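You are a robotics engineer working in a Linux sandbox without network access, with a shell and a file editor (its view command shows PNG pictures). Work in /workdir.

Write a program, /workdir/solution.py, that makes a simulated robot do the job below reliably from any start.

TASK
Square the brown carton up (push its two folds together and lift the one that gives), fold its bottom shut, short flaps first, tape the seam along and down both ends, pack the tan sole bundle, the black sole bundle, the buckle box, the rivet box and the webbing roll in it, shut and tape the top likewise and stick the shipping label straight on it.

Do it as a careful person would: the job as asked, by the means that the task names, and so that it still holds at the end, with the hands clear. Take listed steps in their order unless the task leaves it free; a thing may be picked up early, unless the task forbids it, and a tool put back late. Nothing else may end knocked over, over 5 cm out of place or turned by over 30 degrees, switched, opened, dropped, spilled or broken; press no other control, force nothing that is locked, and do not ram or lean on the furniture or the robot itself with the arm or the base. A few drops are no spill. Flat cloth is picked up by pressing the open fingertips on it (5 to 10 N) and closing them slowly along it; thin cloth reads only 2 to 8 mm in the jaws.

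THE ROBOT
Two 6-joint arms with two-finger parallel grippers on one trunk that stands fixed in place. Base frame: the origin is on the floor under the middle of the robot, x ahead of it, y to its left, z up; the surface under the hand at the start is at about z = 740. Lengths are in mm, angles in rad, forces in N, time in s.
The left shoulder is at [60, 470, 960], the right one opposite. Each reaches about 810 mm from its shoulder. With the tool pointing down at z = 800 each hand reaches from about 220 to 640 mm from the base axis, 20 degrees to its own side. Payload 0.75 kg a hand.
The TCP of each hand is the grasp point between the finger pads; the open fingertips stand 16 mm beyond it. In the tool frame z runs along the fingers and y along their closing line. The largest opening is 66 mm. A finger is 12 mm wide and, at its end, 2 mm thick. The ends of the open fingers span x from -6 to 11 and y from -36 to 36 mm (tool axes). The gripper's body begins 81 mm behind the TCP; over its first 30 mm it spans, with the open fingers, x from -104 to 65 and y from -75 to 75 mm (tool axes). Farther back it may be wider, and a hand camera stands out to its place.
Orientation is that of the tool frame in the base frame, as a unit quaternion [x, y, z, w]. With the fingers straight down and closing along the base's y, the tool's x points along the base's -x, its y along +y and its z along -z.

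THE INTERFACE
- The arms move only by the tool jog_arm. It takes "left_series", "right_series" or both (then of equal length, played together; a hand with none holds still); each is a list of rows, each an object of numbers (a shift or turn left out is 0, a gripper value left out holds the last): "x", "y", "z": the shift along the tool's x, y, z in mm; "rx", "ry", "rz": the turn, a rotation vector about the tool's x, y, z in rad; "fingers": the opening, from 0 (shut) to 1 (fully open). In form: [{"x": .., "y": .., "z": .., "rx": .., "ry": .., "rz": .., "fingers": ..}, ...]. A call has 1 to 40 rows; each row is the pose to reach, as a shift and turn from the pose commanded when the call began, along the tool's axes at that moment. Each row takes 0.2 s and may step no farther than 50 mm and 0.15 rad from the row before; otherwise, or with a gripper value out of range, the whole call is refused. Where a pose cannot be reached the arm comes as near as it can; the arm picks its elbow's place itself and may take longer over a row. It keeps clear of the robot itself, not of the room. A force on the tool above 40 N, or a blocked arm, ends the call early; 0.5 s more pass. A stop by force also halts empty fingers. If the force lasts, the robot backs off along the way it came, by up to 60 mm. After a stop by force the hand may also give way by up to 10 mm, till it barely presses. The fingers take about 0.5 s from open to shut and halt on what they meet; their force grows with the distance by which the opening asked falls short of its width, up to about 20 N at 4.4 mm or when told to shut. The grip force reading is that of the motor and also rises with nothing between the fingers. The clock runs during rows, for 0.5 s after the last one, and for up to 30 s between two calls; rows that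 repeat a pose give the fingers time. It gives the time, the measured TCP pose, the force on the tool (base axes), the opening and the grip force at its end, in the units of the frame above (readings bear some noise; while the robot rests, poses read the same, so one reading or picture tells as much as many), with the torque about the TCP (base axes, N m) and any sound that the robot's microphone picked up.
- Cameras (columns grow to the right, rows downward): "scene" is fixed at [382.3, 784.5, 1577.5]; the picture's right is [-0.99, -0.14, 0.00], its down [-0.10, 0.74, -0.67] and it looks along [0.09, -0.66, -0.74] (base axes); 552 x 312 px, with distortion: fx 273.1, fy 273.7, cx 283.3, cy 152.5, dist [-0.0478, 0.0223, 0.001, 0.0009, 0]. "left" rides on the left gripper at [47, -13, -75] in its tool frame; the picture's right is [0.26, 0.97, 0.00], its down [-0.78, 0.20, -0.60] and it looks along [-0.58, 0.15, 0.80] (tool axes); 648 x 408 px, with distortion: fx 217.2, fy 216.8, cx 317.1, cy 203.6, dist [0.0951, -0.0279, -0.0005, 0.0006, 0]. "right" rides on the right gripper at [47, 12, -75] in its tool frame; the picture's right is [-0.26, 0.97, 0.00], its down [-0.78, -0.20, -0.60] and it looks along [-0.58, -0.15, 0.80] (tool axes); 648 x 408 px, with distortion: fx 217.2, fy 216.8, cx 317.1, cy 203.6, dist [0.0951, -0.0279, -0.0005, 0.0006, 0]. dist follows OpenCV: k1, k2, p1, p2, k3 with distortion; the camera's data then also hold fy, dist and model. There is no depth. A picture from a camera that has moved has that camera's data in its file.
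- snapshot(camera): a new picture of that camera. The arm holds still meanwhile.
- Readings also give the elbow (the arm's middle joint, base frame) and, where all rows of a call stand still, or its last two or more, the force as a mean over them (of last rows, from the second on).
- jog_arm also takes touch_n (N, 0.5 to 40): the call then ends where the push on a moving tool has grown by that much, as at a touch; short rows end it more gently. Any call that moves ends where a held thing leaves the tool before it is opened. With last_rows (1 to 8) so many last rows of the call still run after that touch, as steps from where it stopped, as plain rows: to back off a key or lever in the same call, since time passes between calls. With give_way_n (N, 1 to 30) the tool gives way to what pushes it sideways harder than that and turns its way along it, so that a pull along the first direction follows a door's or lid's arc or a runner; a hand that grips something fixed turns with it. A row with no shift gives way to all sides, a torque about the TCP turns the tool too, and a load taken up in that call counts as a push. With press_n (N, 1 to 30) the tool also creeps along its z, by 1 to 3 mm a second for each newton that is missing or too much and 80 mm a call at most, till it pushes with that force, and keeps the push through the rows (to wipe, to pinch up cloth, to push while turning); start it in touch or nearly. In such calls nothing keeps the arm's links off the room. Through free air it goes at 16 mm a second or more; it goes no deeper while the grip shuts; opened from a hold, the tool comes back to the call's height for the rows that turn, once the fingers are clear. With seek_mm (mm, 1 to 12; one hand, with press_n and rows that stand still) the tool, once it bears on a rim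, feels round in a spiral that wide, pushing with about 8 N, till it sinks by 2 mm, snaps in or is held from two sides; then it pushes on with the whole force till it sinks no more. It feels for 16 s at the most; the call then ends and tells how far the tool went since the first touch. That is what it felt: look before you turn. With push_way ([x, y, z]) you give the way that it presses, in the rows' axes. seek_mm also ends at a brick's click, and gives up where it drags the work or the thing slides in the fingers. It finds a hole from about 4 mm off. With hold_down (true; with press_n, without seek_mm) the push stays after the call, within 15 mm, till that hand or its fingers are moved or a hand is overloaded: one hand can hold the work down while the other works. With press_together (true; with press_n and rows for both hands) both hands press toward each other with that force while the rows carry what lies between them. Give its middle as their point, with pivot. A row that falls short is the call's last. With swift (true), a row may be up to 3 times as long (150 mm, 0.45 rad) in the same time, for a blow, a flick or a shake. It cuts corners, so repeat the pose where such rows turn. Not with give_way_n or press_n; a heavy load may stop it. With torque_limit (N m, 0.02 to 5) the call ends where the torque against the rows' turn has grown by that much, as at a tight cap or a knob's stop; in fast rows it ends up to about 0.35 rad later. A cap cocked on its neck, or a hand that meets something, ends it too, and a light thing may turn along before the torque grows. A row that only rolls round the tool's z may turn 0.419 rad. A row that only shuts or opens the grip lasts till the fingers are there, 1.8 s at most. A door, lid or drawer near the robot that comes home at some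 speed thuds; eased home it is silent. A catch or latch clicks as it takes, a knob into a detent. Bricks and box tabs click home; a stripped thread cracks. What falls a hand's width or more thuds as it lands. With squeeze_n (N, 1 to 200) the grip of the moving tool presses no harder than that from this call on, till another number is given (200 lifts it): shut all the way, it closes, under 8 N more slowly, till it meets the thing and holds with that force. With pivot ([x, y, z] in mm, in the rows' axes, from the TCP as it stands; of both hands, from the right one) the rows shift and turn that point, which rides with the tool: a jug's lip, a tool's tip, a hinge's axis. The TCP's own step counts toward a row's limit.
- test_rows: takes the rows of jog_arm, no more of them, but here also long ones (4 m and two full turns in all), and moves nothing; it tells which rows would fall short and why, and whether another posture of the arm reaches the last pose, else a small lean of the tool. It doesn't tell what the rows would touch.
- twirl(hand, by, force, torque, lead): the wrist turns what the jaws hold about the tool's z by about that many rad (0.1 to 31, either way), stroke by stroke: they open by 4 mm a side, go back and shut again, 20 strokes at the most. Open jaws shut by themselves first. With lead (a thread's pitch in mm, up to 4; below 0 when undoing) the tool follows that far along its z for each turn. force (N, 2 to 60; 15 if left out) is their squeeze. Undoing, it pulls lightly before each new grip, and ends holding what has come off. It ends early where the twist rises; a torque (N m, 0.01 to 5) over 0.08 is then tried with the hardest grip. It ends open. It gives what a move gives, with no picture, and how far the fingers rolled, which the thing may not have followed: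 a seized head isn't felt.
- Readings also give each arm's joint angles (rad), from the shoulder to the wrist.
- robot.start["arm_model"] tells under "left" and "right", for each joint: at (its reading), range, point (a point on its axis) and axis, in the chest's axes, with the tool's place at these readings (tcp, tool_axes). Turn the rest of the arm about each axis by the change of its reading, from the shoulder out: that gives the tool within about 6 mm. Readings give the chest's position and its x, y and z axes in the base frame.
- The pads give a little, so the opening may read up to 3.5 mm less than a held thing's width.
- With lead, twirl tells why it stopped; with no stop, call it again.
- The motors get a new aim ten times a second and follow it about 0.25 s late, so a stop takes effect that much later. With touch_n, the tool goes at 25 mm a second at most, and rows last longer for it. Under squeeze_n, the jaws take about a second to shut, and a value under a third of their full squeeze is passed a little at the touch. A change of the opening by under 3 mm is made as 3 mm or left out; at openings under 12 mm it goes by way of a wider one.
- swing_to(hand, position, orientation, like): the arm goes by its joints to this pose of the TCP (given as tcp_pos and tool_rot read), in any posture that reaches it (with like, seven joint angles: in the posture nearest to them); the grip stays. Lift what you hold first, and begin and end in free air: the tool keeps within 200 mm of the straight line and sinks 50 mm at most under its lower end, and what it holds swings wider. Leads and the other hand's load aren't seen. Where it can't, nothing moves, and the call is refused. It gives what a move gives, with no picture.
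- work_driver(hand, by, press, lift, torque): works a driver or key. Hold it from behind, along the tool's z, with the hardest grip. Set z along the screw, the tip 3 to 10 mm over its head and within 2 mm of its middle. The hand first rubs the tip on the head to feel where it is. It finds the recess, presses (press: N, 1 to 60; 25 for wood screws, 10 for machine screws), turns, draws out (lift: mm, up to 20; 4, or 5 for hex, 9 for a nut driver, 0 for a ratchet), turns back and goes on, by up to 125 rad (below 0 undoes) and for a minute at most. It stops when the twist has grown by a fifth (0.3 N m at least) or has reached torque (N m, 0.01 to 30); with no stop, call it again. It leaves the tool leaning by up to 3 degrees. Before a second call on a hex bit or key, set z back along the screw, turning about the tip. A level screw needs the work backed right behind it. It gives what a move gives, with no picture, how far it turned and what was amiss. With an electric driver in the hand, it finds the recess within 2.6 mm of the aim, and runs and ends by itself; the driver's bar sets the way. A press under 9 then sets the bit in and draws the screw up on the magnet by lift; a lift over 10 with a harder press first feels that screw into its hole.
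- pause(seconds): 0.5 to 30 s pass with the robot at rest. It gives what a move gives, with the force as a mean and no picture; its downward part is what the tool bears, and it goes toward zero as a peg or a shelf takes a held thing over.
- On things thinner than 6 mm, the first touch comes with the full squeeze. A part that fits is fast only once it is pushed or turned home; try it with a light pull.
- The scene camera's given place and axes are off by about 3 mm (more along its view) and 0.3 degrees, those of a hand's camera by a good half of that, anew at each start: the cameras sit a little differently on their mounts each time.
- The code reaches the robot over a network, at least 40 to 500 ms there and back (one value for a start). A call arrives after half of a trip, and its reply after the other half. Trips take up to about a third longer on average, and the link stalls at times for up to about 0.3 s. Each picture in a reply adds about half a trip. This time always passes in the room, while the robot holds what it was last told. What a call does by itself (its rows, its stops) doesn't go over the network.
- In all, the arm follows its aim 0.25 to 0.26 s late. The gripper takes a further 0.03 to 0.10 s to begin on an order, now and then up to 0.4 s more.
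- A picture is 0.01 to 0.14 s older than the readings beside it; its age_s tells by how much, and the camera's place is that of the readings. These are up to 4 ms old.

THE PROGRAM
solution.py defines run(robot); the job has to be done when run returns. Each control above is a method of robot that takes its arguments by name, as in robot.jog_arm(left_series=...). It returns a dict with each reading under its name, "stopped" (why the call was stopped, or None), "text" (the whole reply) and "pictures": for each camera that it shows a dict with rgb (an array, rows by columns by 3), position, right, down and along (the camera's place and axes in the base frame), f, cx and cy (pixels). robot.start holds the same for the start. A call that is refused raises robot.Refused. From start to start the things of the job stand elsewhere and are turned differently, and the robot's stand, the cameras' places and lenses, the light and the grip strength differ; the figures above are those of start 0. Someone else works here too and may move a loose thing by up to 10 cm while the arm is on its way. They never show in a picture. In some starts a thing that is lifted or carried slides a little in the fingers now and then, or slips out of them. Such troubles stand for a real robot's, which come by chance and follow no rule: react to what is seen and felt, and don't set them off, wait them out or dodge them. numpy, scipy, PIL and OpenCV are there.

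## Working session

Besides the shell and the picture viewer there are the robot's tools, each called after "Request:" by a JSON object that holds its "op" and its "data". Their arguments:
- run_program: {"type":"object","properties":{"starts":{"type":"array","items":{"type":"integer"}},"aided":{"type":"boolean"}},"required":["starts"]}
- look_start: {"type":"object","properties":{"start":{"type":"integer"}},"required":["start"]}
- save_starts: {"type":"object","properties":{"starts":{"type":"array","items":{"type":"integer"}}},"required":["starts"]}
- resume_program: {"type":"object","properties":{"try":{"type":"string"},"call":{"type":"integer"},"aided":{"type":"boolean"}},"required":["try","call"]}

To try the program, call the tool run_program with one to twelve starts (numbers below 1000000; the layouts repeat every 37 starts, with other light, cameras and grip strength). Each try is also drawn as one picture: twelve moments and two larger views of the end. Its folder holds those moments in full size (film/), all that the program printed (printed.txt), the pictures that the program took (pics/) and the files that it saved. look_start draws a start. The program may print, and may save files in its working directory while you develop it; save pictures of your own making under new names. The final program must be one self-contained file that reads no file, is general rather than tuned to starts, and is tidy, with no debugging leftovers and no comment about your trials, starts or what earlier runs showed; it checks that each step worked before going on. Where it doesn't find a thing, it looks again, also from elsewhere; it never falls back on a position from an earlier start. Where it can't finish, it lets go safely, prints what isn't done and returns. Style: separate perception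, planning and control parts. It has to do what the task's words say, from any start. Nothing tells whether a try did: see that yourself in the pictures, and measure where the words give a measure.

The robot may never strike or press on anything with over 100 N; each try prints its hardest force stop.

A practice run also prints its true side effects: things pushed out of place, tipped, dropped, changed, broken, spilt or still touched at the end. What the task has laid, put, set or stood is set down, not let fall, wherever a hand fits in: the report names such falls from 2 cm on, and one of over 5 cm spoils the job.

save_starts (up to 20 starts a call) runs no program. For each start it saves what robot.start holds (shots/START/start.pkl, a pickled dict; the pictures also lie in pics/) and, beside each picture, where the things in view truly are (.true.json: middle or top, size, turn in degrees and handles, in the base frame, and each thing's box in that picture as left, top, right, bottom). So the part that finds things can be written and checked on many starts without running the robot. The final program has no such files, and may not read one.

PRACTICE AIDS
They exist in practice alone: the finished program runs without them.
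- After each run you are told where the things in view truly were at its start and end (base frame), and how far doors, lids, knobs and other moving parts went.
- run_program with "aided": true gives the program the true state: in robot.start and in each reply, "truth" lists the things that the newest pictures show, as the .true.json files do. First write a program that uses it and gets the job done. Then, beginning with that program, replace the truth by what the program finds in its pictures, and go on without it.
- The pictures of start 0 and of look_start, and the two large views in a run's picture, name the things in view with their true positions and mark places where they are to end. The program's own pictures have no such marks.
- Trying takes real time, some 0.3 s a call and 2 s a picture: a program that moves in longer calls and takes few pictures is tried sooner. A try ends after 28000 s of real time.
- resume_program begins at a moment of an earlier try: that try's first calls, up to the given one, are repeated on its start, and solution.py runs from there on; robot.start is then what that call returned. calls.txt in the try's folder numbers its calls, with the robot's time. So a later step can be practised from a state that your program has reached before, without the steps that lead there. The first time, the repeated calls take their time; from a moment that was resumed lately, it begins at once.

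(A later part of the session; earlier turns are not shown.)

```bash
cd /workdir && sed -n 400,720p src/percept.py
```

```text
    if length == width:
        return [(colour, [disc(T @ shift(z=z), width / 2) for z in (2, height)])]
    return [(colour, [block(T @ shift(*middle), (-length / 2, -width / 2, 1), (length / 2, width / 2, height))])]


def moved_by(T, change):
    """A pose shifted and turned on the table."""
    return shift(*change[:2]) @ T @ rz(change[2])


def patch(middle, half, cell):
    return np.dstack(np.meshgrid(*[np.arange(m - half, m + half, cell) for m in middle[:2]], indexing='ij'))


def end_contrast(views, name, T):
    """How much of an edge the pictures show round both ends of a sole."""
    length, width, height = GOODS[name]
    angles = np.arange(-60, 61, 15)
    way = np.column_stack([cos(angles), sin(angles), 0 * angles])
    way = np.concatenate([way, -way])
    rim = way * (0.4 * width) + np.sign(way[:, :1]) * vec(length / 2 - 0.4 * width, 0, 0) + vec(0, 0, height)
    found = []
    for view in views:
        pixels = view.project(place(T, rim[:, None] + way[:, None] * np.arange(-6, 7, 2.0)[:, None]).reshape(-1, 3))[0]
        pixels = pixels.reshape(len(rim), -1, 2)
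        strips = np.dstack([view.sample(image, pixels) for image in (view.light, 4 * view.r, 2 * view.b)])
        steps = np.linalg.norm(strips[:, 2:] - strips[:, :-2], axis=2).max(axis=1)
        found += list(np.minimum(steps, 0.3)[~view.sample(view.hidden, pixels, 1).any(axis=1)])
    return np.mean(found) if found else 0.0


def search_goods(views, names, middle, taken=()):
    """Rough poses of those of the named goods that show within reach of a place, leaving out the `taken` boxes."""
    grid, found = patch(middle, 290, 2.5), {}
    free = np.ones(grid.shape[:2], bool)
    for box in taken:
        free &= ~within(np.r_[box[:, :2].mean(axis=0), 0], np.ptp(box[:, :2], axis=0), grid)
    for name, (colour, offset, size, height) in MARKS.items():
        if name in names:
            votes = evidence(views, colour, BOARD_Z + height, grid)
            if name.endswith('box'):
                sticker = np.minimum(evidence(views, 'white', BOARD_Z + height, grid), cv2.dilate(votes, np.ones((17, 17))))
                votes = np.maximum(votes, sticker)
            spot, score = best_rectangle(votes, size, free, 10, range(-90, 90, 6) if size[0] != size[1] else (0,), grid)
            if score > 0.3:
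                ways = [level(*spot, BOARD_Z) @ rz(turn) @ shift(*np.negative(offset)) for turn in (0, 180)]
                found[name] = max(ways, key=lambda T: end_contrast(views, name, T)) if any(offset) else ways[0]
                free &= ~within(spot, np.add(size, 24), grid)
    return found


def search_gun(views, middle):
    """The gun's rough pose, from its round hub and its long handle, or None."""
    grid = patch(middle, 330, 4.0)
    hub, score = best_rectangle(evidence(views, 'red', GUN_Z + 25, grid), (62, 62), True, 14, (0, 30, 60), grid)
    votes = evidence(views, 'red', GUN_Z + 14, grid)

    def handle(yaw):
        T = level(*hub[:2], yaw, GUN_Z) @ shift(107, -60)
        return votes[within(np.r_[place(T, (-230, 33, 0))[:2], yaw], (120, 20), grid)].mean(), T

    filled, T = max((handle(yaw) for yaw in range(-180, 180, 3)), key=lambda found: found[0])
    return T if min(score, filled) > 0.2 else None


def search_label(views, board):
    """The label's rough pose on its feeder, x pointing away from the robot, or None."""
    middle = np.r_[board[:2, 3], heading(board)]
    grid = patch(middle, 200, 4.0)
    votes = cv2.morphologyEx(evidence(views, 'white', LABEL_Z, grid), cv2.MORPH_CLOSE, np.ones((7, 7)))
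    spot, score = best_rectangle(votes, LABEL_SIZE, within(middle, BOARD_SIZES['left'], grid), 12, range(-90, 90, 3), grid)
    return level(*spot, LABEL_Z) if score > 0.3 else None


def refine(views, name, T, reaches=(10, 6, 3, 3)):
    """The pose of one of the goods, the gun or the label near a guess, or None if it is not there."""
    change, tally = fit(views, lambda change: looks_of(name, moved_by(T, change)), np.zeros(3), vec(8, 8, 6), reaches)
    looked, agreed = tally.sum(axis=(0, 1))
    return moved_by(T, change) if agreed >= max(6, 0.3 * looked) else None


class Eyes:
    """Makes views out of pictures, allowing for the errors of the arms and the cameras.

    Each camera's errors begin with its mount's shift and turn; a hand's go on with its arm's joints and stand."""

    HAND_SPREAD = vec(1.6, 1.6, 1.6, 0.2, 0.2, 0.2, 0.8, 0.45, 0.4, 2.5, 1.4, 3.5, 4.0, 4.0, 2.5, 0.25, 0.25)
    SPREADS = {'left': HAND_SPREAD, 'right': HAND_SPREAD, 'scene': vec(3.0, 3.0, 5.0, 0.35, 0.35, 0.35)}
    JOINTS, ROLL, STAND = slice(6, 12), 11, slice(12, 17)

    def __init__(self, arms):
        self.arms = arms
        self.errors = {camera: 0 * spread for camera, spread in self.SPREADS.items()}
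        self.balances = {}

    def view(self, camera, picture):
        view = View(picture, self.balances.get(camera))
        view.camera, view.mount = camera, view.pose
        if camera in SIDE:
            arm = self.arms[camera]
            hand = forward(camera, arm.q, stand(camera))
            view.hide(finger_solids(hand, arm.width))
            view.joints, view.mount = arm.q.copy(), inv(hand) @ view.pose
        view.pose = self.true_pose(view, self.errors[camera])
        for side, arm in self.arms.items():
            if side != camera:
                view.hide(hand_solids(arm.pose, arm.width) + limb_solids(side, arm.q + arm.offset))
        return view

    def true_pose(self, view, error):
        mount = view.mount @ nudge(np.r_[error[:3], np.radians(error[3:6])])
        if view.camera not in SIDE:
            return mount
        return forward(view.camera, view.joints + np.radians(error[self.JOINTS]), stand(view.camera, error[self.STAND])) @ mount

    def find_rolls(self, views):
        """Find the roll error of each wrist that makes all views agree best about where the table shows."""
        def votes(view):
            view.pose = self.true_pose(view, self.errors[view.camera])
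            return evidence([view], 'table')[WORK_AREA]

        fixed = 2 * sum(votes(view) for view in views if view.camera == 'scene')
        for side in SIDE:
            def agreement(roll):
                self.errors[side][self.ROLL] = roll
                own = [votes(view) for view in views if view.camera == side]
                return np.sum((fixed + sum(own)) ** 2 - sum(v ** 2 for v in own))
            agreement(max(np.arange(-12, 12.1, 1.5), key=agreement))

    def calibrate(self, views, things, reaches):
        """Fit the errors together with the poses of some things; returns those poses."""
        ends = np.cumsum([len(spread) for spread in self.SPREADS.values()])

        def errors(p):
            return dict(zip(self.SPREADS, np.split(p, ends)))

        def poses(p):
            return {name: moved_by(T, change) for (name, T), change in zip(things.items(), p[ends[-1]:].reshape(-1, 3))}

        p, tally = fit(views, lambda p: [part for name, T in poses(p).items() for part in looks_of(name, T)],
                       np.r_[np.concatenate(list(self.errors.values())), np.zeros(3 * len(things))],
                       np.r_[np.concatenate(list(self.SPREADS.values())), [20, 20, 6] * len(things)], reaches,
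                       lambda p: [self.true_pose(view, errors(p)[view.camera]) for view in views])
        for side in SIDE:
            looked, agreed = tally[[view.camera == side for view in views]].sum(axis=(0, 1))
            if agreed < max(120, 0.35 * looked):
                raise Trouble(f'the {side} camera does not agree with the other ones')
        self.errors = errors(p)
        for camera in self.errors:
            self.balances[camera] = np.median([view.balance for view in views if view.camera == camera], axis=0)
        return poses(p)


def tube_middle(shear):
    return vec(0, -WIDTH / 2 * cos(shear), CARD + WIDTH / 2 * sin(shear))


class Carton:
    """The carton standing on the table, on its open lower flaps or on its shut ones.

    The yaw is the heading of its long walls towards the left end; `flaps` are the angles of the upper flaps."""

    def __init__(self, x, y, yaw, shear=90.0, legs=True, flaps=None):
        self.x, self.y, self.yaw, self.shear, self.legs = x, y, yaw, shear, legs
        self.flaps = {**dict.fromkeys(WALLS, 0.0), **(flaps or {})}
        self.rim = level(x, y, yaw, TABLE_Z + HEIGHT + (FLAP if legs else CARD / 2))
        self.frame = self.rim @ shift(z=-HEIGHT / 2) @ rz(-90) @ ry(90) @ shift(*-tube_middle(shear))

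    @property
    def middle(self):
        return place(self.frame, tube_middle(self.shear))

    def near(self, other, distance, turn):
        return np.hypot(self.x - other.x, self.y - other.y) < distance and abs(wrap(self.yaw - other.yaw)) < turn

    def changed(self, flaps=None, **others):
        now = {name: getattr(self, name) for name in ('x', 'y', 'yaw', 'shear', 'legs')}
        return type(self)(**{**now, **others}, flaps={**self.flaps, **(flaps or {})})

    def crease(self, name):
        return self.frame @ crease(self.shear, 'bottom', name)

    def solids(self, without=()):
        """Walls and flaps, but for the named upper flaps."""
        angles = {('bottom', name): angle for name, angle in self.flaps.items()}
        return [place(self.frame, plate) for key, plate in carton_plates(self.shear, angles).items()
                if not (key[0] == 'bottom' and key[1] in without or key[0] == 'top' and not self.legs)]


class Tube(Carton):
    """The carton lying on its front wall, flat or opened; x, y and yaw are those of that wall."""

    def __init__(self, *place_and_shape, **named):
        super().__init__(*place_and_shape, **named)
        self.frame = level(self.x, self.y, self.yaw)


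def silhouette(view, solids):
    mask = np.zeros(view.shape, np.uint8)
    for solid in solids:
        view.paint(mask, solid, 1)
    return (mask > 0) & (view.hidden == 0)


def search_carton(views, carton):
    """The carton moved to where its corners and edges best keep within the card colour of all views."""
    corners = np.concatenate(carton.changed(x=0, y=0, yaw=0).solids())
    points = thinned(np.concatenate([along_edges(corners, pairs, np.full(len(pairs), share))
                                     for pairs in [edges_of(np.split(corners, len(corners) // 8))] for share in (0, 0.5, 1)]), 25.0)
    points += (points.mean(axis=0) - points) * 0.04
    shifts = patch((0, 0), 144, 12.0).reshape(-1, 2)

    def best(turn):
        spots = place(level(carton.x, carton.y, carton.yaw + turn, 0), points) + np.pad(shifts, ((0, 0), (0, 1)))[:, None]
        score = -np.linalg.norm(shifts, axis=1) / 2000 - abs(turn) / 1500
        for view in views:
            pixels, ahead = view.project(spots.reshape(-1, 3))
            pixels = np.where(ahead[:, None], pixels, -50).reshape(len(shifts), -1, 2)
            score += np.where(view.sample(view.hidden, pixels, 1) > 0, 0.7, view.sample(view.colour('card'), pixels)).mean(axis=1)
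        return score.max(), turn, *shifts[score.argmax()]

    _, turn, dx, dy = max(best(turn) for turn in range(-88, 89, 8))
    return carton.changed(x=carton.x + dx, y=carton.y + dy, yaw=carton.yaw + turn)


def card_area(views, solids):
    """The area within the outlines of some solids that shows card, less the area that does not, in square mm."""
    middle = np.mean(solids, axis=(0, 1))
    return sum((2 * view.colour('card')[silhouette(view, solids)] - 1).sum()
               * (np.linalg.norm(view.pose[:3, 3] - middle) / view.lens[0, 0]) ** 2 for view in views)


def search_shape(views, carton):
    """The lying tube's shear, or the standing carton's flap angles, that fill the card colour best."""
    if isinstance(carton, Tube):
        return max((carton.changed(shear=shear) for shear in (carton.shear, 2, *range(10, 131, 10))),
                   key=lambda tube: card_area(views, tube.solids()) - 40 * abs(tube.shear - carton.shear))
    for name, expected in carton.flaps.items():
        carton = max((carton.changed({name: angle}) for angle in (expected, *range(-60, 91, 10))),
                     key=lambda bent: card_area(views, bent.solids()) - 40 * abs(bent.flaps[name] - expected))
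    return carton


def fit_carton(views, carton, reaches):
    """The carton fitted to the views from a near guess, and the share of its outline that agrees."""
    def shaped(p):
        return carton.changed({name: carton.flaps[name] + change for name, change in zip(WALLS, p[4:])},
                              x=carton.x + p[0], y=carton.y + p[1], yaw=carton.yaw + p[2], shear=carton.shear + p[3])

    spread = vec(15, 15, 8, 0.1 if carton.shear < 5 else 6, *[0.1 if isinstance(carton, Tube) else 6] * 4)
    p, tally = fit(views, lambda p: [('card', shaped(p).solids())], np.zeros(8), spread, reaches)
    looked, agreed = tally.sum(axis=(0, 1))
    return shaped(p), agreed / (looked + 10)


def find_carton(views, expected):
    """Where and how the carton stands, and how well that agrees with the views."""
    carton = search_shape(views, fit_carton(views, search_carton(views, expected), (16, 10, 6))[0])
    return fit_carton(views, carton, (10, 6, 4, 3))


def card_share(view, carton):
    """The share of the carton's visible outline area that shows card; 1 if too little of it is in view."""
    shown = view.colour('card')[silhouette(view, carton.solids())]
    return shown.mean() if len(shown) > 1500 else 1.0


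def tape_contrasts(views, carton):
    """Up the right end, along the seam and down the left end: how much more orange the middle is than the sides."""
    end = LENGTH / 2 + CARD
    stations = ([(shift(-end, 0, -down) @ ry(-90)) for down in (30, 12)] + [shift(along) for along in range(-100, 101, 20)]
                + [(shift(end, 0, -down) @ ry(90)) for down in (12, 30)])
    across = np.array([[(x, sign * y, 0) for x in (-4, 0, 4) for y in ys for sign in (1, -1)] for ys in ((8, 14), (36, 44))])
    found = np.full(len(stations), np.nan)
    for k, station in enumerate(stations):
        T = carton.rim @ station
        for view in views:
            pixels = view.project(place(T, across.reshape(-1, 3)))[0].reshape(2, -1, 2)
            if unit(view.pose[:3, 3] - T[:3, 3]) @ T[:3, 2] > 0.25 and not view.sample(view.hidden, pixels, 1).any():
                middle, sides = np.median(view.sample(view.r - view.b, pixels), axis=1)
                found[k] = np.fmax(found[k], middle - sides)
    return found


class Bench:
    """Where the things on the table are."""

    def __init__(self, edge, boards, carton):
        self.edge, self.boards = edge, boards
        self.carton = self.last_seen = carton
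        self.gun = self.gun_place = self.label = self.feeder = None
        self.goods, self.packed = {}, set()

    def things(self, *without):
        """Boxes round the goods, the gun and the label's feeder."""
        found = [goods_box(name, T) for name, T in self.goods.items() if name not in without]
        if self.gun is not None and 'gun' not in without:
            found += gun_boxes(self.gun)
        if self.feeder is not None:
            found.append(block(self.feeder, (-34, -61, -76), (88, 61, -3)))
        if self.label is not None and 'label' not in without:
            found.append(block(self.label, (-57, -38, -1), (57, 38, 1)))
        return found

    def obstacles(self, *without):
        """Boxes round everything but the named things and flaps."""
        middle = (self.boards['left'][1, 3] + self.boards['right'][1, 3]) / 2
        found = [block(self.edge, (0, -800, -100), (800, 800, 0)), block(np.eye(4), (-400, -800, 0), (203, 800, 838)),
                 block(self.edge @ shift(488, middle - 10) @ ry(36), (0, -225, 0), (60, 225, 335))]
        found += [board_solid(side, T) for side, T in self.boards.items()]
        return found + self.things(*without) + ([] if 'carton' in without else self.carton.solids(without))
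```

```bash
cd /workdir && cat src/dev.py; cat b.sh rb.sh; cat mock.py; cat vlib.py; cat tlib.py; cat cal3.py
```

```text
import pickle, os, sys, copy
np.set_printoptions(precision=1, suppress=True, linewidth=200)
RESUME = None
class Spy:
    """dev proxy: counts calls, logs replies and state"""
    def __init__(s, robot):
        s.r = robot; s.Refused = robot.Refused; s.start = robot.start; s.n = 0; s.truth = {}; s.log = []; s.rig = None; s.now={}
        s.see(robot.start, 'start', {})
    def see(s, r, name, kw):
        s.now = {t['name']: t for t in r.get('truth', [])}
        s.truth.update(s.now)
        pics = r.get('pictures', {})
        for c, p in pics.items():
            if not MOCK: cv2.imwrite(f'p{s.n:03d}_{c}.png', np.ascontiguousarray(p['rgb'][:, :, ::-1]))
        e = {k: v for k, v in r.items() if k != 'pictures'}
        e['cams'] = {c: {k: v for k, v in p.items() if k != 'rgb'} for c, p in pics.items()}
        s.log.append(dict(n=s.n, name=name, reply=e, eyes=copy.deepcopy({k: v for k, v in s.rig.eyes.__dict__.items() if k != 'arms'}) if s.rig else None, arms=copy.deepcopy({h: a.__dict__ for h, a in s.rig.arms.items()}) if s.rig else None))
        extra = [l for l in r.get('text', '').split('\n') if not l.startswith(('t:', 'left_', 'right_', 'chest', 'left joints', 'right joints', 'taken'))]
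        extra=[l for l in extra if l and not (l.startswith('stops so far') and not r['stopped'])]
        if extra and name != 'start': print(f'   !!{s.n}', ' / '.join(extra)[:230])
    def __getattr__(s, name):
        def call(**kw):
            r = getattr(s.r, name)(**kw); s.n += 1; s.see(r, name, kw); return r
        return call
def show(*sides, tag=''):
    out = f'{spy.n:3d} {tag}'
    for h in sides:
        a = g.arms[h]
        out += f' {h[0]} tip{tip_of(a.pose).round().astype(int)} lag{a.lag.round().astype(int)} F{a.force.round().astype(int)} w{a.width:.0f}'
    print(out)
def box(tag=''):
    T = spy.now
    print(f'{spy.n:3d} {tag} box:', ' '.join(f"{''.join(w[0] for w in n.split()[2:])}={t['now']:.0f}" for n, t in sorted(T.items()) if 'now' in t),
          (T['brown carton inside']['top'], T['brown carton inside']['yaw']) if 'brown carton inside' in T else '')
def ang(T=None):
    for n, t in (spy.now if T is None else T).items():
        if n.endswith(('left wall', 'right wall')): return t['now']
        if n.endswith('back wall'): return 180 - t['now']
    return -1
def mark(name, **extra):
    state = dict(n=spy.n, rig={k: v for k, v in g.__dict__.items() if k not in ('robot','bench')}, bench=dump_bench(), truth=spy.truth, now=spy.now, extra=extra)
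    state['rig'] = dict(state['rig'], arms={h: a.__dict__ for h, a in g.arms.items()}, reply=None, eyes={k: v for k, v in g.eyes.__dict__.items() if k != 'arms'})
    pickle.dump(state, open(f'mark_{name}.pkl', 'wb')); print(f'== mark {name} at call {spy.n}')
MOCK = False
def run(robot):
    global g, spy, L, R, S
    spy = Spy(robot); g = Rig(spy); spy.rig = g; S = {}
    if RESUME:
        state = pickle.load(open(f'/workdir/runs/{RESUME[0]}/mark_{RESUME[1]}.pkl', 'rb'))
        for h, d in state['rig'].pop('arms').items(): g.arms[h].__dict__.update(d)
        g.eyes.__dict__.update(state['rig'].pop('eyes'))
        state['rig'].pop('reply'); g.__dict__.update(state['rig'])
        spy.n = state['n']; spy.truth = dict(state['truth'], **({} if MOCK else spy.truth)); S = state['extra']
        if MOCK: spy.now = state.get('now', spy.truth)
        if MOCK: robot.adopt(g)
        if state.get('bench'): load_bench(state['bench'])
    L, R = g.arms['left'], g.arms['right']
    try: main()
    except Trouble as e:
        import traceback; print('TROUBLE', e, [f.lineno for f in traceback.extract_tb(sys.exc_info()[2]) if f.name == 'main'], traceback.extract_tb(sys.exc_info()[2])[1].line)
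    finally: pickle.dump(spy.log, open('log.pkl', 'wb'))

def tcarton(T=None):
    """true carton frame from truth entries"""
    T = spy.now if T is None else T
    a = ang(T)
    if a < 0: a = spy.__dict__.get('shear', 2.0)
    spy.shear = a
    fl = {(n.split()[3], n.split()[2]): t['now'] for n, t in T.items() if n.endswith('flap')}
    pl = carton_plates(a, fl); A, B, U, V = [], [], [], []
    ys = dict(front=(0, 1, 0), left=(0, -cos(a), sin(a)), back=(0, -1, 0), right=(0, cos(a), -sin(a)))
    for n, t in T.items():
        w = n.split()
        if n == 'brown carton': A.append(pl['front'].mean(0)); B.append(t['centre'])
        elif n.endswith('wall') and w[0] == 'brown': A.append(pl[w[2]].mean(0)); B.append(t['centre']); U.append((-1, 0, 0)); V.append(t['axis'])
        elif n.endswith('flap'): A.append(pl[w[3], w[2]].mean(0)); B.append(t['centre']); U.append(vec(*ys[w[2]]) * (1 if w[3] == 'bottom' else -1)); V.append(t['axis'])
    if len(A) < 2: return None
    A, B = np.array(A), np.array(B, float)
    M = (B - B.mean(0)).T @ (A - A.mean(0)) + 3000 * np.array(V).T @ np.array(U)
    u, _, vt = np.linalg.svd(M); Rm = u @ np.diag([1, 1, np.linalg.det(u @ vt)]) @ vt
    return frame(Rm, B.mean(0) - Rm @ A.mean(0))

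def tbox(legs=True):
    if MOCK and g.bench is not None and g.bench.carton is not None: return g.bench.carton
    """standing carton from truth"""
    C = tcarton(); a = spy.shear; m = place(C, tube_middle(a)); up = 'bottom' if C[2, 0] < 0 else 'top'
    fl = {n.split()[2]: t['now'] for n, t in spy.truth.items() if n.endswith(up + ' flap')}
    yaw = np.degrees(np.arctan2(C[1, 1], C[0, 1]))
    if up == 'top': fl = dict(fl, front=fl['back'], back=fl['front']); a = 180 - a
    if abs(wrap(yaw - 70)) > 90: yaw = wrap(yaw + 180); fl = dict(front=fl['back'], back=fl['front'], left=fl['right'], right=fl['left'])
    return Carton(m[0], m[1], yaw, a, up == 'bottom', fl)
def pb(tag=''):
    b = tbox(); C = tcarton(); legs = [round(t['now']) for n, t in sorted(spy.now.items()) if n.endswith(('front top flap', 'back top flap'))]
    print(f'{spy.n:3d} {tag} box {b.x:.0f},{b.y:.0f},{place(C, tube_middle(spy.shear))[2]:.0f} h{b.yaw:.0f} sh{b.shear:.0f} tilt{np.degrees(np.arccos(min(1, abs(C[2, 0])))):.0f}', ' '.join(f'{k[0]}{v:.0f}' for k, v in b.flaps.items()), 'legs', legs)
def gun():
    t = spy.truth['red tape gun']; return level(*t['centre'][:2], t['yaw'], 778) @ shift(141, -50, 0)
def pg(b,tag=''):
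    """believed and true roller place in the rim frame"""
    U=L.pose@inv(GUN_GRIP); t=spy.now.get('red tape gun'); B=inv(b.rim)@U
    s=f'{spy.n:3d} {tag} roller {B[:3,3].round()} lean {np.degrees(np.arctan2(-B[0,0],-B[2,0])):.0f} lag{(U[:3,3]-(L.goal@inv(GUN_GRIP))[:3,3]).round()} F{(inv(b.rim)[:3,:3]@L.force).round()} w{L.width:.1f}'
    if t: s+=f" err c{(inv(b.rim)[:3,:3]@(t['centre']-place(U,(-141,50,0)))).round()} h{(inv(b.rim)[:3,:3]@(t['handles'][0]-place(U,(-234,32,0)))).round()}"
    if t:
        c,h=(place(inv(b.rim),p) for p in (t['centre'],t['handles'][0])); d=h-c; l=np.degrees(np.arctan2(d[0],d[2])-np.arctan2(18,93))
        s=s[:s.index(' err')]+f" TRUE {(c-gun_at(0,0,l)[:3,:3]@(-141,50,0)).round()} lean {l:.0f}"
    print(s)
    for n,t in spy.now.items():
        if n not in spy.known: spy.known.add(n); print('NEW',t)
def peek(side,b,at,frm,dist=120,obst=()):
    d=unit(vec(*at)-vec(*frm)); return choose(side,[b@tool(vec(*at)-d*dist,d,(0,0,1))@rz(k) for k in (0,180,90,-90)],lambda T:[T],list(obst),66)

def dump_bench():
    if g.bench is None: return None
    d=dict(g.bench.__dict__); c=d['carton']; d['carton']=None if c is None else (type(c).__name__,c.__dict__); return d
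def load_bench(d):
    g.bench=Bench(d['edge'],d['boards']); g.bench.__dict__.update(d)
    if d['carton'] is not None: c=object.__new__(globals()[d['carton'][0]]); c.__dict__.update(d['carton'][1]); g.bench.carton=c
def tgood(n):
    t=spy.truth[n]; return level(*t['centre'][:2],wrap(t['yaw']+90,180),t['centre'][2]-GOODS[n][2]/2)
def tbench():
    B=g.bench=Bench(level(250,0,0),{'right':vec(470,-325,0),'left':vec(460,385,0)})
    B.goods={n:tgood(n) for n in GOODS}; B.label=level(525,460,0,LABEL_Z); return B

def see(tag=''):
    g.look('scene')
    if not MOCK: pb(tag)
    g.bench.carton=tbox(); return g.bench.carton
def why(side,poses,obstacles,width,tips=0):
    for k,T in enumerate(poses):
        f=inverse(side,T); st=np.linalg.norm(T[:3,3]-HAND*T[:3,2]-shoulder(side))
        boxes=obstacles[k] if isinstance(obstacles[0],list) else obstacles; P=hand_points(T,width,tips)
        gs=[gap(P,[b]) for b in boxes]; j=int(np.argmin(gs)); i=int(np.argmin([gap(p[None],[boxes[j]]) for p in P]))
        print(f'  st{st:.0f}',np.degrees(f[0]).round() if f else None,f'gap {gs[j]:.0f} box{j}',boxes[j].mean(0).round(),'hand pt',place(inv(T),P[i]).round())
#!/bin/bash
# build dev solution: parts + dev + stdin
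cd /workdir; cat > exp.py; cat src/kin.py $(ls src/percept.py src/plan.py 2>/dev/null) src/control.py $(ls src/job.py 2>/dev/null) src/dev.py exp.py > solution.py
#!/bin/bash
cd /workdir; cat src/kin.py src/percept.py src/plan.py src/control.py src/job.py src/dev.py exp.py > solution.py
import sys,pickle,os,numpy as np
sys.path.insert(0,'/workdir')
ns={}
exec(compile(open('/workdir/solution.py').read(),'/workdir/solution.py','exec'),ns); ns['MOCK']=True
from scipy.spatial.transform import Rotation
class M:
    class Refused(Exception): pass
    def __init__(s,start):
        s.start=pickle.load(open(f'/workdir/shots/{start}/start.pkl','rb'))
        import truthutil
        s.start['truth']=list(truthutil.things(start).values()); s.w={'left':66,'right':66}
    def adopt(s,g): s.start['truth']=list(ns['spy'].now.values())
    def rep(s):
        r=dict(s.start); r['pictures']={}; r['text']='t:'
        for h,a in ns['g'].arms.items():
            r[h+'_joint angles']=list(np.insert(a.q_goal,2,0)); r[h+'_grip_width']=s.w[h]
        return r
    def jog_arm(s,**k):
        for h in s.w:
            prev=np.eye(4)
            for r in k.get(h+'_series',[]):
                T=ns['nudge'](np.array([r[a] for a in ('x','y','z','rx','ry','rz')])); d=ns['as_six'](ns['inv'](prev)@T); prev=T
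                if np.linalg.norm(d[:3])>50 or np.linalg.norm(d[3:])>.15: print('ROW TOO LONG',d)
                if 'fingers' in r: s.w[h]=r['fingers']*66
        return s.rep()
    def swing_to(s,hand,position,orientation,like=None):
        r=s.rep(); a=ns['g'].arms[hand]; q=np.delete(like,2); r[hand+'_joint angles']=list(np.insert(q+a.sag(q)-ns['FRICTION_BAND']*a.way,2,0)); return r
    def pause(s,seconds): return s.rep()
    def snapshot(s,camera): return dict(s.start,text='')
m=M(int(sys.argv[1]) if len(sys.argv)>1 else 0)
os.chdir('/tmp'); ns['run'](m)
import pickle,numpy as np,cv2,sys,glob
for f in ('kin','percept'): exec(compile(open(f'/workdir/src/{f}.py').read(),f'/workdir/src/{f}.py','exec'))
np.set_printoptions(precision=1,suppress=True,linewidth=200)
def load(run):
    """pictures of a run with the readings before them"""
    log=pickle.load(open(f'/workdir/runs/{run}/log.pkl','rb')); out=[]; last=None; truth={}
    for e in log:
        r=e['reply']; truth=dict(truth,**{t['name']:t for t in r.get('truth',[])})
        if 'left_joint angles' in r: last=r
        for c,p in r['cams'].items():
            p=dict(p,rgb=cv2.imread(f'/workdir/runs/{run}/p{e["n"]:03d}_{c}.png')[:,:,::-1])
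            out.append(dict(n=e['n'],cam=c,pic=p,reading=last,truth=truth,now={t['name']:t for t in r.get('truth',[])},arms=e['arms'],eyes=e.get('eyes'),q={h:np.delete(last[h+'_joint angles'],2) for h in SIDE},w={h:last[h+'_grip_width'] for h in SIDE}))
    return out
def mkview(s):
    v=View(s['pic'])
    for h in SIDE:
        T=forward(h,s['q'][h])
        if h==s['cam']: v.hide(finger_solids(T,s['w'][h]))
        else: v.hide(hand_solids(T,s['w'][h])+limb_solids(h,s['q'][h]))
    return v
def draw(v,parts,scale=1,wire=False):
    im=np.clip(v.rgb,0,255).astype(np.uint8)[:,:,::-1].copy(); im[v.hidden>0]=im[v.hidden>0]//2+np.uint8([40,0,0])
    im=cv2.resize(im,None,fx=scale,fy=scale,interpolation=cv2.INTER_CUBIC)
    for c,solids in parts:
        if wire:
            pairs=np.array([(8*k+a,8*k+b) for k in range(len(solids)) for a,b in CUBE_EDGES]); share=np.tile(np.linspace(0,1,25),len(pairs)); pairs=np.repeat(pairs,25,0)
        else: pairs,share,normal=v.outline(solids)
        if not len(pairs): continue
        px,ok=v.project(along_edges(np.concatenate(solids),pairs,share))
        for u in px[ok]: cv2.circle(im,tuple(np.round((u+.5)*scale-.5).astype(int).tolist()),0 if wire else 1,(255,0,255),-1)
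    return im
def tile(ims,cols,path):
    H=max(i.shape[0] for i in ims);W=max(i.shape[1] for i in ims); M=np.zeros(((len(ims)+cols-1)//cols*H,cols*W,3),np.uint8)
    for k,i in enumerate(ims): M[k//cols*H:k//cols*H+i.shape[0],k%cols*W:k%cols*W+i.shape[1]]=i
    cv2.imwrite(path,M)
exec(compile(open('/workdir/src/control.py').read(),'/workdir/src/control.py','exec'))
def eyes_of(s,raw=False):
    arms={h:Arm(h,s['reading']) for h in SIDE}; e=Eyes(arms)
    if s['arms'] and not raw:
        for h in SIDE: arms[h].__dict__.update(s['arms'][h]); arms[h].read(s['reading'])
        e.__dict__.update(s['eyes'])
    return e
def view_of(s,raw=False): return eyes_of(s,raw).view(s['cam'],s['pic'])
def grey(a): return cv2.cvtColor(np.clip(128+127*a,0,255).astype(np.uint8),cv2.COLOR_GRAY2BGR)
def ortho(v,z,x0,x1,y0,y1,px=3,step=20):
    """top view at height z: up=+x, left=+y, with grid labels"""
    X,Y=np.meshgrid(np.arange(x1,x0,-1/px),np.arange(y1,y0,-1/px),indexing='ij')
    im=np.clip(v.from_above(v.rgb,z,np.dstack([X,Y]))[0],0,255).astype(np.uint8)[:,:,::-1].copy()
    for x in range(int(np.ceil(x0/step)*step),int(x1),step):
        r=int((x1-x)*px); cv2.putText(im,str(x),(0,r+4),0,.35,(0,255,255),1)
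        for y in range(int(np.ceil(y0/step)*step),int(y1),step): cv2.circle(im,(int((y1-y)*px),r),1,(0,255,255),-1)
    for y in range(int(np.ceil(y0/step)*step),int(y1),step): cv2.putText(im,str(y),(int((y1-y)*px)-10,10),0,.35,(0,255,255),1)
    return im
def face(v,F,x0,x1,y0,y1,px=3,step=20):
    """picture rectified on the xy plane of frame F (x right, y up)"""
    Y,X=np.meshgrid(np.arange(y1,y0,-1/px),np.arange(x0,x1,1/px),indexing='ij')
    p,ok=v.project(place(F,np.dstack([X,Y,0*X]).reshape(-1,3))); p=np.where(ok[:,None],p,-50).reshape(*X.shape,2)
    im=np.clip(v.sample(v.rgb,p),0,255).astype(np.uint8)[:,:,::-1].copy()
    for y in range(int(np.ceil(y0/step)*step),int(y1),step):
        r=int((y1-y)*px); cv2.putText(im,str(y),(0,r+4),0,.35,(0,255,255),1)
        for x in range(int(np.ceil(x0/step)*step),int(x1),step): cv2.circle(im,(int((x-x0)*px),r),1,(0,255,255),-1)
    for x in range(int(np.ceil(x0/step)*step),int(x1),step): cv2.putText(im,str(x),(int((x-x0)*px)-10,10),0,.35,(0,255,255),1)
    return im
from vlib import *
import types
_d=open('src/dev.py').read()
spy=types.SimpleNamespace(now={},truth={}); MOCK=False
exec(_d[_d.index('def ang('):_d.index('def mark(')]); exec(_d[_d.index('def tcarton('):_d.index('def pb(')])
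def true_carton(s):
    spy.now=s['now']; spy.truth=s['truth']
    if tcarton() is None or ang()<0: return None
    C=tcarton()
    if abs(C[2,0])<0.05 and C[2,2]>.98: return Tube(*C[:2,3],heading(C),ang())
    if abs(C[2,0])>0.995:
        b=tbox()
        if abs(b.frame[2,3]-C[2,3])<4: return b
from tlib import *
import time,truthutil
def all_views(run):
    S=load(run); e=Eyes({h:Arm(h,S[0]['reading']) for h in SIDE}); V=[]
    for s in S:
        for h in SIDE: e.arms[h].read(s['reading'])
        V.append(e.view(s['cam'],s['pic']))
    return S,e,V
def truth_things(T):
    D={n:level(*T[n]['centre'][:2],T[n]['yaw']+90,749) for n in GOODS}
    t=T['red tape gun']; D['gun']=level(*t['centre'][:2],t['yaw'],778)@shift(141,-50,0)
    t=T['shipping label']; D['label']=level(*t['centre'][:2],t['yaw']+90,824); spy.now=T; D['flat']=tcarton(T)@shift(y=-80); return D
def err(A,B,per=360):
    return None if A is None else np.r_[(A-B)[:2,3],wrap(heading(A)-heading(B),per)].round().astype(int).tolist()
def cal_views(st):
    S=load(f'072_start{st}'); e=Eyes({h:Arm(h,S[0]['reading']) for h in SIDE}); V=[]
    e.errors,e.balances,T=pickle.load(open(f'/tmp/c{st}.pkl','rb'))
    for s in S:
        for h in SIDE: e.arms[h].read(s['reading'])
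        V.append(e.view(s['cam'],s['pic']))
    return S,e,V,T,truth_things(S[-1]['truth'])
```

```bash
cd /workdir && cat exp.py; for r in 033 034 035 037; do echo "=== $r"; f=runs/${r}_start1/solution.py; n=$(grep -n '^def main\|^RESUME *= *(' $f | head -1 | cut -d: -f1); tail -n +$n $f | head -60; done
```

```text
def main():
    boards,edge,flat,tally=survey(g) if not MOCK else ({'right':vec(470,-325,0),'left':vec(460,385,0)},level(250,0,0),vec(400,0,0),None)
    B=g.bench=Bench(edge,boards); t=tcarton(spy.truth)
    C=level(*flat)@shift(y=80); print('flat',C[:2,3],heading(C),'true',t[:2,3],round(heading(t),1),'edge',edge[0,3],boards)
    if not MOCK: print([ (tally[:,k,1].sum()/tally[:,k,0].sum()).round(2) for k in range(4)])
    mark('cal',flat=flat)
    for el,az,d in ((80,180,330),(70,90,260)):
        for side in SIDE:
            g.travel(side,lookout(side,vec(*boards[side][:2],790),d,el,az,B.obstacles()+g.arms[OTHER[side]].boxes()),66); g.look(side); show(side)
=== 033
RESUME=('032_start1','held')
def main():
    C=S['C']@shift(y=-0.95*160*(1-cos(82))+9)
    def notch(a,dz=0,dy=0): return C@hook('right',(-10,-110-160*cos(a)+dy,3.5+160*sin(a)+dz),20)
    def at(a,v,h,left=None,**k):
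        g.move(left=left,right=notch(a),speed=50,rows=3,push={'right':(0,h,-v),'left':(0,0,0)},**k); show('right',tag=f'{a} ang {ang()} C {tcarton()[:3,3].round()}')
    L0=L.goal
    g.move(right=notch(88),rows=3,push={'right':(0,7,-20)}); show('left','right',tag=f'{ang()}')
    at(96,20,6,shift(y=30,z=5)@L0); at(106,16,4,shift(y=80,z=30)@L0); at(118,12,3,shift(y=130,z=90)@L0); at(134,11,2); spy.pause(seconds=5); print(ang())
    at(115,8,1); at(95,6,1); at(75,4,1); at(60,2,0); at(48,0,0)
    g.move(right=[notch(48,15,-10),notch(48,90,-10)],free=True); g.look('scene'); box(); mark('open')
=== 034
RESUME=('033_start1','open')
def main():
    C=tcarton(); C=level(*C[:2,3],heading(C)); a=ang(); mid=tube_middle(a)
    u=vec(cos(25),sin(25),0)
    G=tool((-130.5+42,mid[1],5.25+160*sin(a)),u,(sin(25),-cos(25),0))
    g.move(leaning('left',350,300,1000),shift(z=60)@R.goal,free=True)
    pre=C@G@shift(z=-60)
    g.move(right=[shift(z=130)@pre,pre],fingers=40,free=True); g.settle('right'); show('right'); g.look('right')
    g.move(right=C@G,speed=60,free=True); g.settle('right'); print(g.grip('right',0,rows=5)); show('right'); box()
    M=shift(*mid); A=C@M; B=standing(430,10,40,a)@M; H=inv(M)@G
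    up=shift(z=190+740-A[2,3])@A
    way=[up@H]+[frame((rz(-50*k)@A@ry(97*k))[:3,:3],up[:3,3]*(1-k)+k*(B[:3,3]+(0,0,45)))@H for k in (.25,.5,.75,1)]
    for T in way:
        g.move(right=T,speed=120,free=True); T=tcarton(); print(spy.n,'axis',T[:3,0].round(2),place(T,mid).round(),ang(),R.width)
    box(); g.look('scene')
    g.move(right=shift(z=-40)@R.goal,speed=50); T=tcarton(); print('axis',T[:3,0].round(2),place(T,mid).round()); box()
    g.move(right=B@H,speed=30); T=tcarton(); print('axis',T[:3,0].round(2),place(T,mid).round()); box(); show('right')
    g.grip('right',30); g.move(right=R.goal@shift(z=-70),free=True); g.look('scene'); T=tcarton(); print('axis',T[:3,0].round(2),place(T,mid).round(),T[:3,1]); box(); mark('stood')
=== 035
RESUME=('034_start1','stood')
def main():
    C=tcarton(); a=ang(); print(a)
    for n in('left','right','front','back'):
        H=C@crease(a,'bottom',n); print(n,H[:3,3],H[:3,0],H[:3,2],np.linalg.det(H), spy.truth[f'brown carton {n} bottom flap']['pivot'])
    g.move(right=leaning('right',330,250,1060),free=True)
    H=C@crease(a,'bottom','left')
    def at(x,z): return H@tool((x,0,z),(0,0,-1),(0,-1,0))
    def arc(a,r=55): return at(r*sin(a)-8*cos(a),r*cos(a)+4*sin(a))
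    g.move(left=[at(-35,110),at(-35,55)],fingers=0,free=True); g.settle('left'); g.look('scene'); box()
    for a in (0,20,45,70,90):
        g.move(left=arc(a),speed=80); show('left'); box()
    g.move(left=at(55,100),speed=80); box('rel90')
    for d,z in((30,-17),(15,-28)):
        g.move(left=[at(d,100),at(d,z)],speed=80); show('left'); box('over')
        g.move(left=at(d,100),speed=80); box('rel')
    spy.pause(seconds=10); box('10s')
    g.look('left'); g.look('scene'); mark('left')
=== 037
RESUME=('034_start1','stood')
def main():
    C=tcarton() if not MOCK else standing(397,-2,40,80.6); a=ang()
    G=crease(a,'bottom','front')@tool((0,0,45),(0,-sin(20),-cos(20)),(0,-1,0))
    print((C@G)[:3,2],(C@G)[:3,0])
    g.move(left=C@G@shift(z=-60),right=leaning('right',330,300,1060),fingers={'left':40,'right':66},free=True); g.settle('left'); show('left')
    g.move(left=C@G,speed=80,free=True); g.settle('left'); print(g.grip('left',0)); show('left')
    B=standing(410,0,90,a); up=shift(z=15)
    g.move(left=[up@C@G,up@B@G],speed=100,free=True); box(); g.move(left=B@G,speed=40); g.grip('left',30)
    g.move(left=[L.goal@shift(z=-55),leaning('left',400,200,1050)],free=True); g.look('scene'); box(); mark('y')
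    C=tcarton() if not MOCK else B
    H={s:C@crease(a,'bottom',s) for s in SIDE}
    def at(x,z,t=10): return {s:H[s]@tool((x,0,z),(sin(t),0,-cos(t)),(-1,0,0)) for s in SIDE}
    def arc(a,r=55): return at(r*sin(a)-10*cos(a),r*cos(a)+3*sin(a))
    g.move(**at(-35,95),fingers=30,free=True); g.move(**at(-35,55),free=True); g.settle('left','right'); g.look('scene'); box()
    for k in (0,20,45,70,90):
        g.move(**arc(k),speed=80); show('left','right'); box()
    g.look('scene')
    g.move(**at(40,95),speed=80); box('rel90')
    spy.pause(seconds=10); box('10s')
    g.look('right'); g.look('scene'); mark('short')
```

View /workdir/start0/pics/000_scene.png

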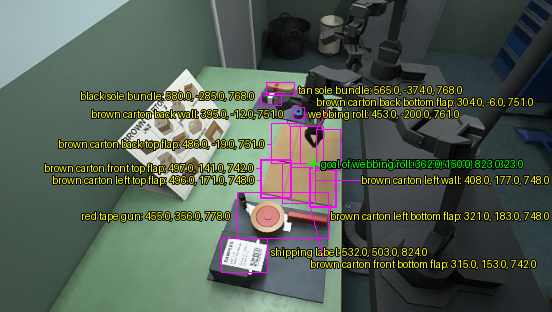

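```bash
cd /workdir && cat runs/034_start1/printed.txt | head -30; cat runs/037_start1/printed.txt | head -12; cat runs/033_start1/printed.txt | head -20;  for r in 032 060 062 065 069 071; do echo "=== $r"; f=runs/${r}_start1/solution.py; n=$(grep -n '^def main\|^RESUME *= *(' $f | head -1 | cut -d: -f1); tail -n +$n $f | head -60; done
```

```text
 59  r tip[305 -88 877] lag[ 0  2 -2] F[ 0  2 -1] w40
2.6
 65  r tip[360 -65 878] lag[ 0 -1 -1] F[ 0 -3  2] w3
 65  box: bbf=0 btf=0 bw=124 fbf=1 ftf=0 lbf=0 ltf=-0 lw=56 rbf=-0 ([404.0, -21.0, 823.0], -91.0)
66 axis [ 1. -0. -0.] [ 442. -128.  900.] 80.3 2.6
67 axis [ 0.9 -0.2 -0.4] [ 413. -101.  904.] 80.6 2.6
68 axis [ 0.6 -0.3 -0.8] [394. -75. 908.] 80.6 2.6
69 axis [ 0.3 -0.2 -0.9] [380. -46. 910.] 80.6 2.6
70 axis [-0.1  0.1 -1. ] [368. -12. 910.] 80.6 2.6
 70  box: bbf=-2 btf=0 bw=99 fbf=1 ftf=0 lbf=0 ltf=-0 lw=81 rbf=-0 ([413.0, 4.0, 954.0], -141.0)
axis [-0.   0.1 -1. ] [368. -11. 877.]
 72  box: bbf=-3 btf=0 bw=99 fbf=1 ftf=0 lbf=0 ltf=-0 lw=81 rbf=-0 ([412.0, 4.0, 921.0], -141.0)
axis [ 0. -0. -1.] [364. -11. 874.]
 73  box: bbf=-1 btf=0 bw=99 fbf=1 ftf=0 lbf=0 ltf=-0 lw=81 rbf=-0 ([406.0, 8.0, 918.0], -140.0)
 73  r tip[472 -41 964] lag[-2  2  5] F[-5 -6 -2] w3
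axis [-0.  0. -1.] [365. -12. 871.] [ 0.8  0.6 -0. ]
 76  box: bbf=-1 btf=0 bw=99 fbf=1 ftf=0 lbf=0 ltf=-0 lw=81 rbf=-0 rw=81 ([407.0, 6.0, 916.0], -140.0)
== mark stood at call 76
[-0.3 -0.2 -0.9] [-0.7 -0.6  0.3]
 80  l tip[ 372   82 1021] lag[ 1  1 -3] F[ 6 -6  2] w40
2.3
 83  l tip[355  69 968] lag[1 0 1] F[ 1  2 -2] w2
 84  box: bbf=-1 btf=0 bw=99 fbf=-2 ftf=0 lbf=0 ltf=-0 lw=81 rbf=-0 rw=81 ([408.0, 11.0, 923.0], -90.0)
 88  box: bbf=-1 bw=100 fbf=-0 ftf=-0 lbf=0 ltf=-0 lw=80 rbf=-0 rw=80 ([411.0, 12.0, 916.0], -90.0)
== mark y at call 88
 94  box: bbf=-1 btf=0 bw=100 fbf=-0 lbf=0 ltf=-0 lw=80 rbf=-0 rw=80 ([411.0, 12.0, 916.0], -90.0)
 95  l tip[412 121 974] lag[0 0 0] F[-4  4 -1] w30 r tip[ 409 -123  973] lag[-1 -1 -1] F[-4 -4 -2] w30
 95  box: bbf=-1 btf=0 bw=100 fbf=-0 lbf=0 ltf=-0 lw=80 rbf=-0 rw=80 ([411.0, 12.0, 916.0], -90.0)
 96  l tip[412 107 973] lag[4 6 2] F[-5  8 -1] w31 r tip[ 415 -109  972] lag[ 2 -6  1] F[-5 -6  0] w30
 96  box: bbf=-1 btf=1 bw=100 fbf=-0 lbf=9 ltf=-0 lw=80 rbf=9 rw=80 ([413.0, 12.0, 916.0], -90.0)
 42 93.0 l tip[405  94 752] lag[7 2 1] F[-3  7  2] w66 r tip[ 430 -100  915] lag[-1  5  0] F[-1 -5 17] w65
 43 96 ang 98.3 C [443. -22. 740.] r tip[430 -78 914] lag[0 5 0] F[ 1 -2 15] w65
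 44 106 ang 108.7 C [443. -23. 741.] r tip[430 -50 907] lag[ 0  6 -2] F[ 1 -1 12] w65
 45 118 ang 122.6 C [442. -24. 740.] r tip[420 -16 891] lag[-10   9  -5] F[-4 -1  5] w65
 46 134 ang 135.0 C [446. -26. 740.] r tip[431   9 869] lag[ 1 -2 -1] F[-6 -9 11] w66
135.0
 48 115 ang 125.0 C [440. -44. 740.] r tip[426 -31 886] lag[ -4   1 -13] F[6 6 0] w66
 49 95 ang 105.3 C [440. -44. 740.] r tip[426 -81 910] lag[-4  5 -4] F[3 4 3] w66
 50 75 ang 86.0 C [440. -44. 740.] r tip[ 427 -135  914] lag[-4  7  5] F[0 2 7] w66
 51 60 ang 60.0 C [449. -23. 740.] r tip[ 432 -181  892] lag[ 1 -1 -1] F[5 2 2] w66
 52 48 ang 49.099999999999994 C [449. -22. 741.] r tip[ 432 -206  874] lag[2 1 0] F[5 2 0] w66
 54  box: bbf=-0 btf=0 bw=124 lbf=0 lw=56 rbf=-0 rw=56 
== mark open at call 54
=== 032
RESUME=('018_start1','cal')
def main():
    C=level(*S['flat'])@shift(y=80)
    slide=0.95
    h=open_tube(g,C,slide); show('left','right'); g.look('scene'); mark('held',C=C)
    C2=C@shift(y=-slide*160*(1-cos(82)))
    g.move(right=[opening_stage(C2,a,h,0)[1] for a in (75,65,55)],speed=60,push={'left':(0,0,0),'right':(0,0,0)})
    print(ang())
    g.move([shift(y=30,z=20)@L.goal,shift(y=60,z=150)@L.goal],[shift(y=-12,z=10)@R.goal,shift(y=-12,z=90)@R.goal],push={'left':(0,0,0),'right':(0,0,0)},free=True)
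    g.look('scene'); box(); print(tcarton()[:3,3],C2[:3,3]); mark('open',C=C2)
=== 060
RESUME=('055_start1','free')
def main():
    see(); turn_over(g,Carton(380,-45,92,legs=False)); see('flipped'); mark('flipped')
=== 062
RESUME=('060_start1','flipped')
def main():
    see(); bend(g,('front','back'),-80,6,width=36); g.travel('left',home('left')); see('splayed'); mark('splayed')
    bend(g,('front','back'),20,6,width=54); g.travel('left',home('left')); see('unsplayed')
    bend(g,('front','back'),50,6,(35,-35),width=40); g.travel('left',home('left')); see('folded')
=== 065
RESUME=('064_start1','packed')
def main():
    see()
    for a,r in ((-10,-35),(2,-25),(10,-15)):
        bend(g,('front','back'),(a,),r,4,width=54); g.look('scene'); MOCK or pb('rest'); MOCK or g.bench.__setattr__('carton',tbox())
    bend(g,('front','back'),(20,-15),-3,4,width=54); g.travel('left',home('left')); see('unsplayed'); mark('unsplayed')
    for n in ('right','left'): fold_short_flap(g,n); c=see(n)
    mark('shorts')
    fold_long_flaps(g,c.changed(x=385,y=-18,yaw=44)); see('longs'); mark('longs')
    bend(g,('front','back'),(92,),51,7,(35,-35));  g.travel('left',home('left')); see('pressed'); mark('pressed')
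=== 069
RESUME=('067_start1','far')
def main():
    spy.known=set(spy.truth); B=g.bench; b=see(); U=level(459,312,0,778)@shift(141,-50,0)
    t=Taping(g); pg(b)
    t.roll([(120,11,74)],25,0,-5)
    t.roll([(127,4,78),(127,-10,78)],25,0,0)
    t.roll([(125.5,-12,78)],25,-9,-2)
    for h in range(-18,-70,-6):
        if 'snap' in t.roll([(125.5,h,78)],25,-9,-2): break
    g.go('left',t.moved(L.goal,25,0,0),speed=40,push={'left':(0,0,0)}); t.lift(0,-30,50); see('cut')
    g.travel('right',home('right'),66)
    return_gun(g,U); b=see()
    g.travel('left',peek('left',b.rim,(115,0,-25),(230,150,40),130,B.obstacles()),66); g.look('left'); mark('taped')
=== 071
RESUME=('070_start1','above')
def lab(tag=''):
    t=spy.now.get('shipping label'); b=g.bench.carton
    print(spy.n,tag,'tip',place(inv(b.rim),tip_of(L.pose)).round(),'F',L.force.round(),t and (place(inv(b.rim),t['centre']).round(),wrap(t['yaw']+90-b.yaw,180),t['tilt'],t['foot_top_z']))
def main():
    B=g.bench; b=see(); G=label_grip(35,1)
    g.travel('right',peek('right',b.rim,(0,38,10),(-20,-200,150),170,B.obstacles()+L.boxes()),66)
    P=lambda x,h,p=20: b.rim@shift(x,41,h)@ry(p)@G
    g.go('left',P(-25,100),free=True); g.settle('left'); g.look('right'); lab()
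    for x,h,p in ((-25,78,20),(-37,60,20),(-48,38,20),(-54,22,22),(-56,12,24)):
        g.go('left',P(x,h,p),speed=30); g.look('right'); lab()
    mark('laid')
    g.go('left',P(-56,17,24),fingers=14,rows=4); g.look('right'); lab()
    g.go('left',P(-76,17,24),speed=20); g.look('right'); lab()
    g.go('left',P(-100,30,24),speed=30); g.look('right'); lab(); mark('let')
```

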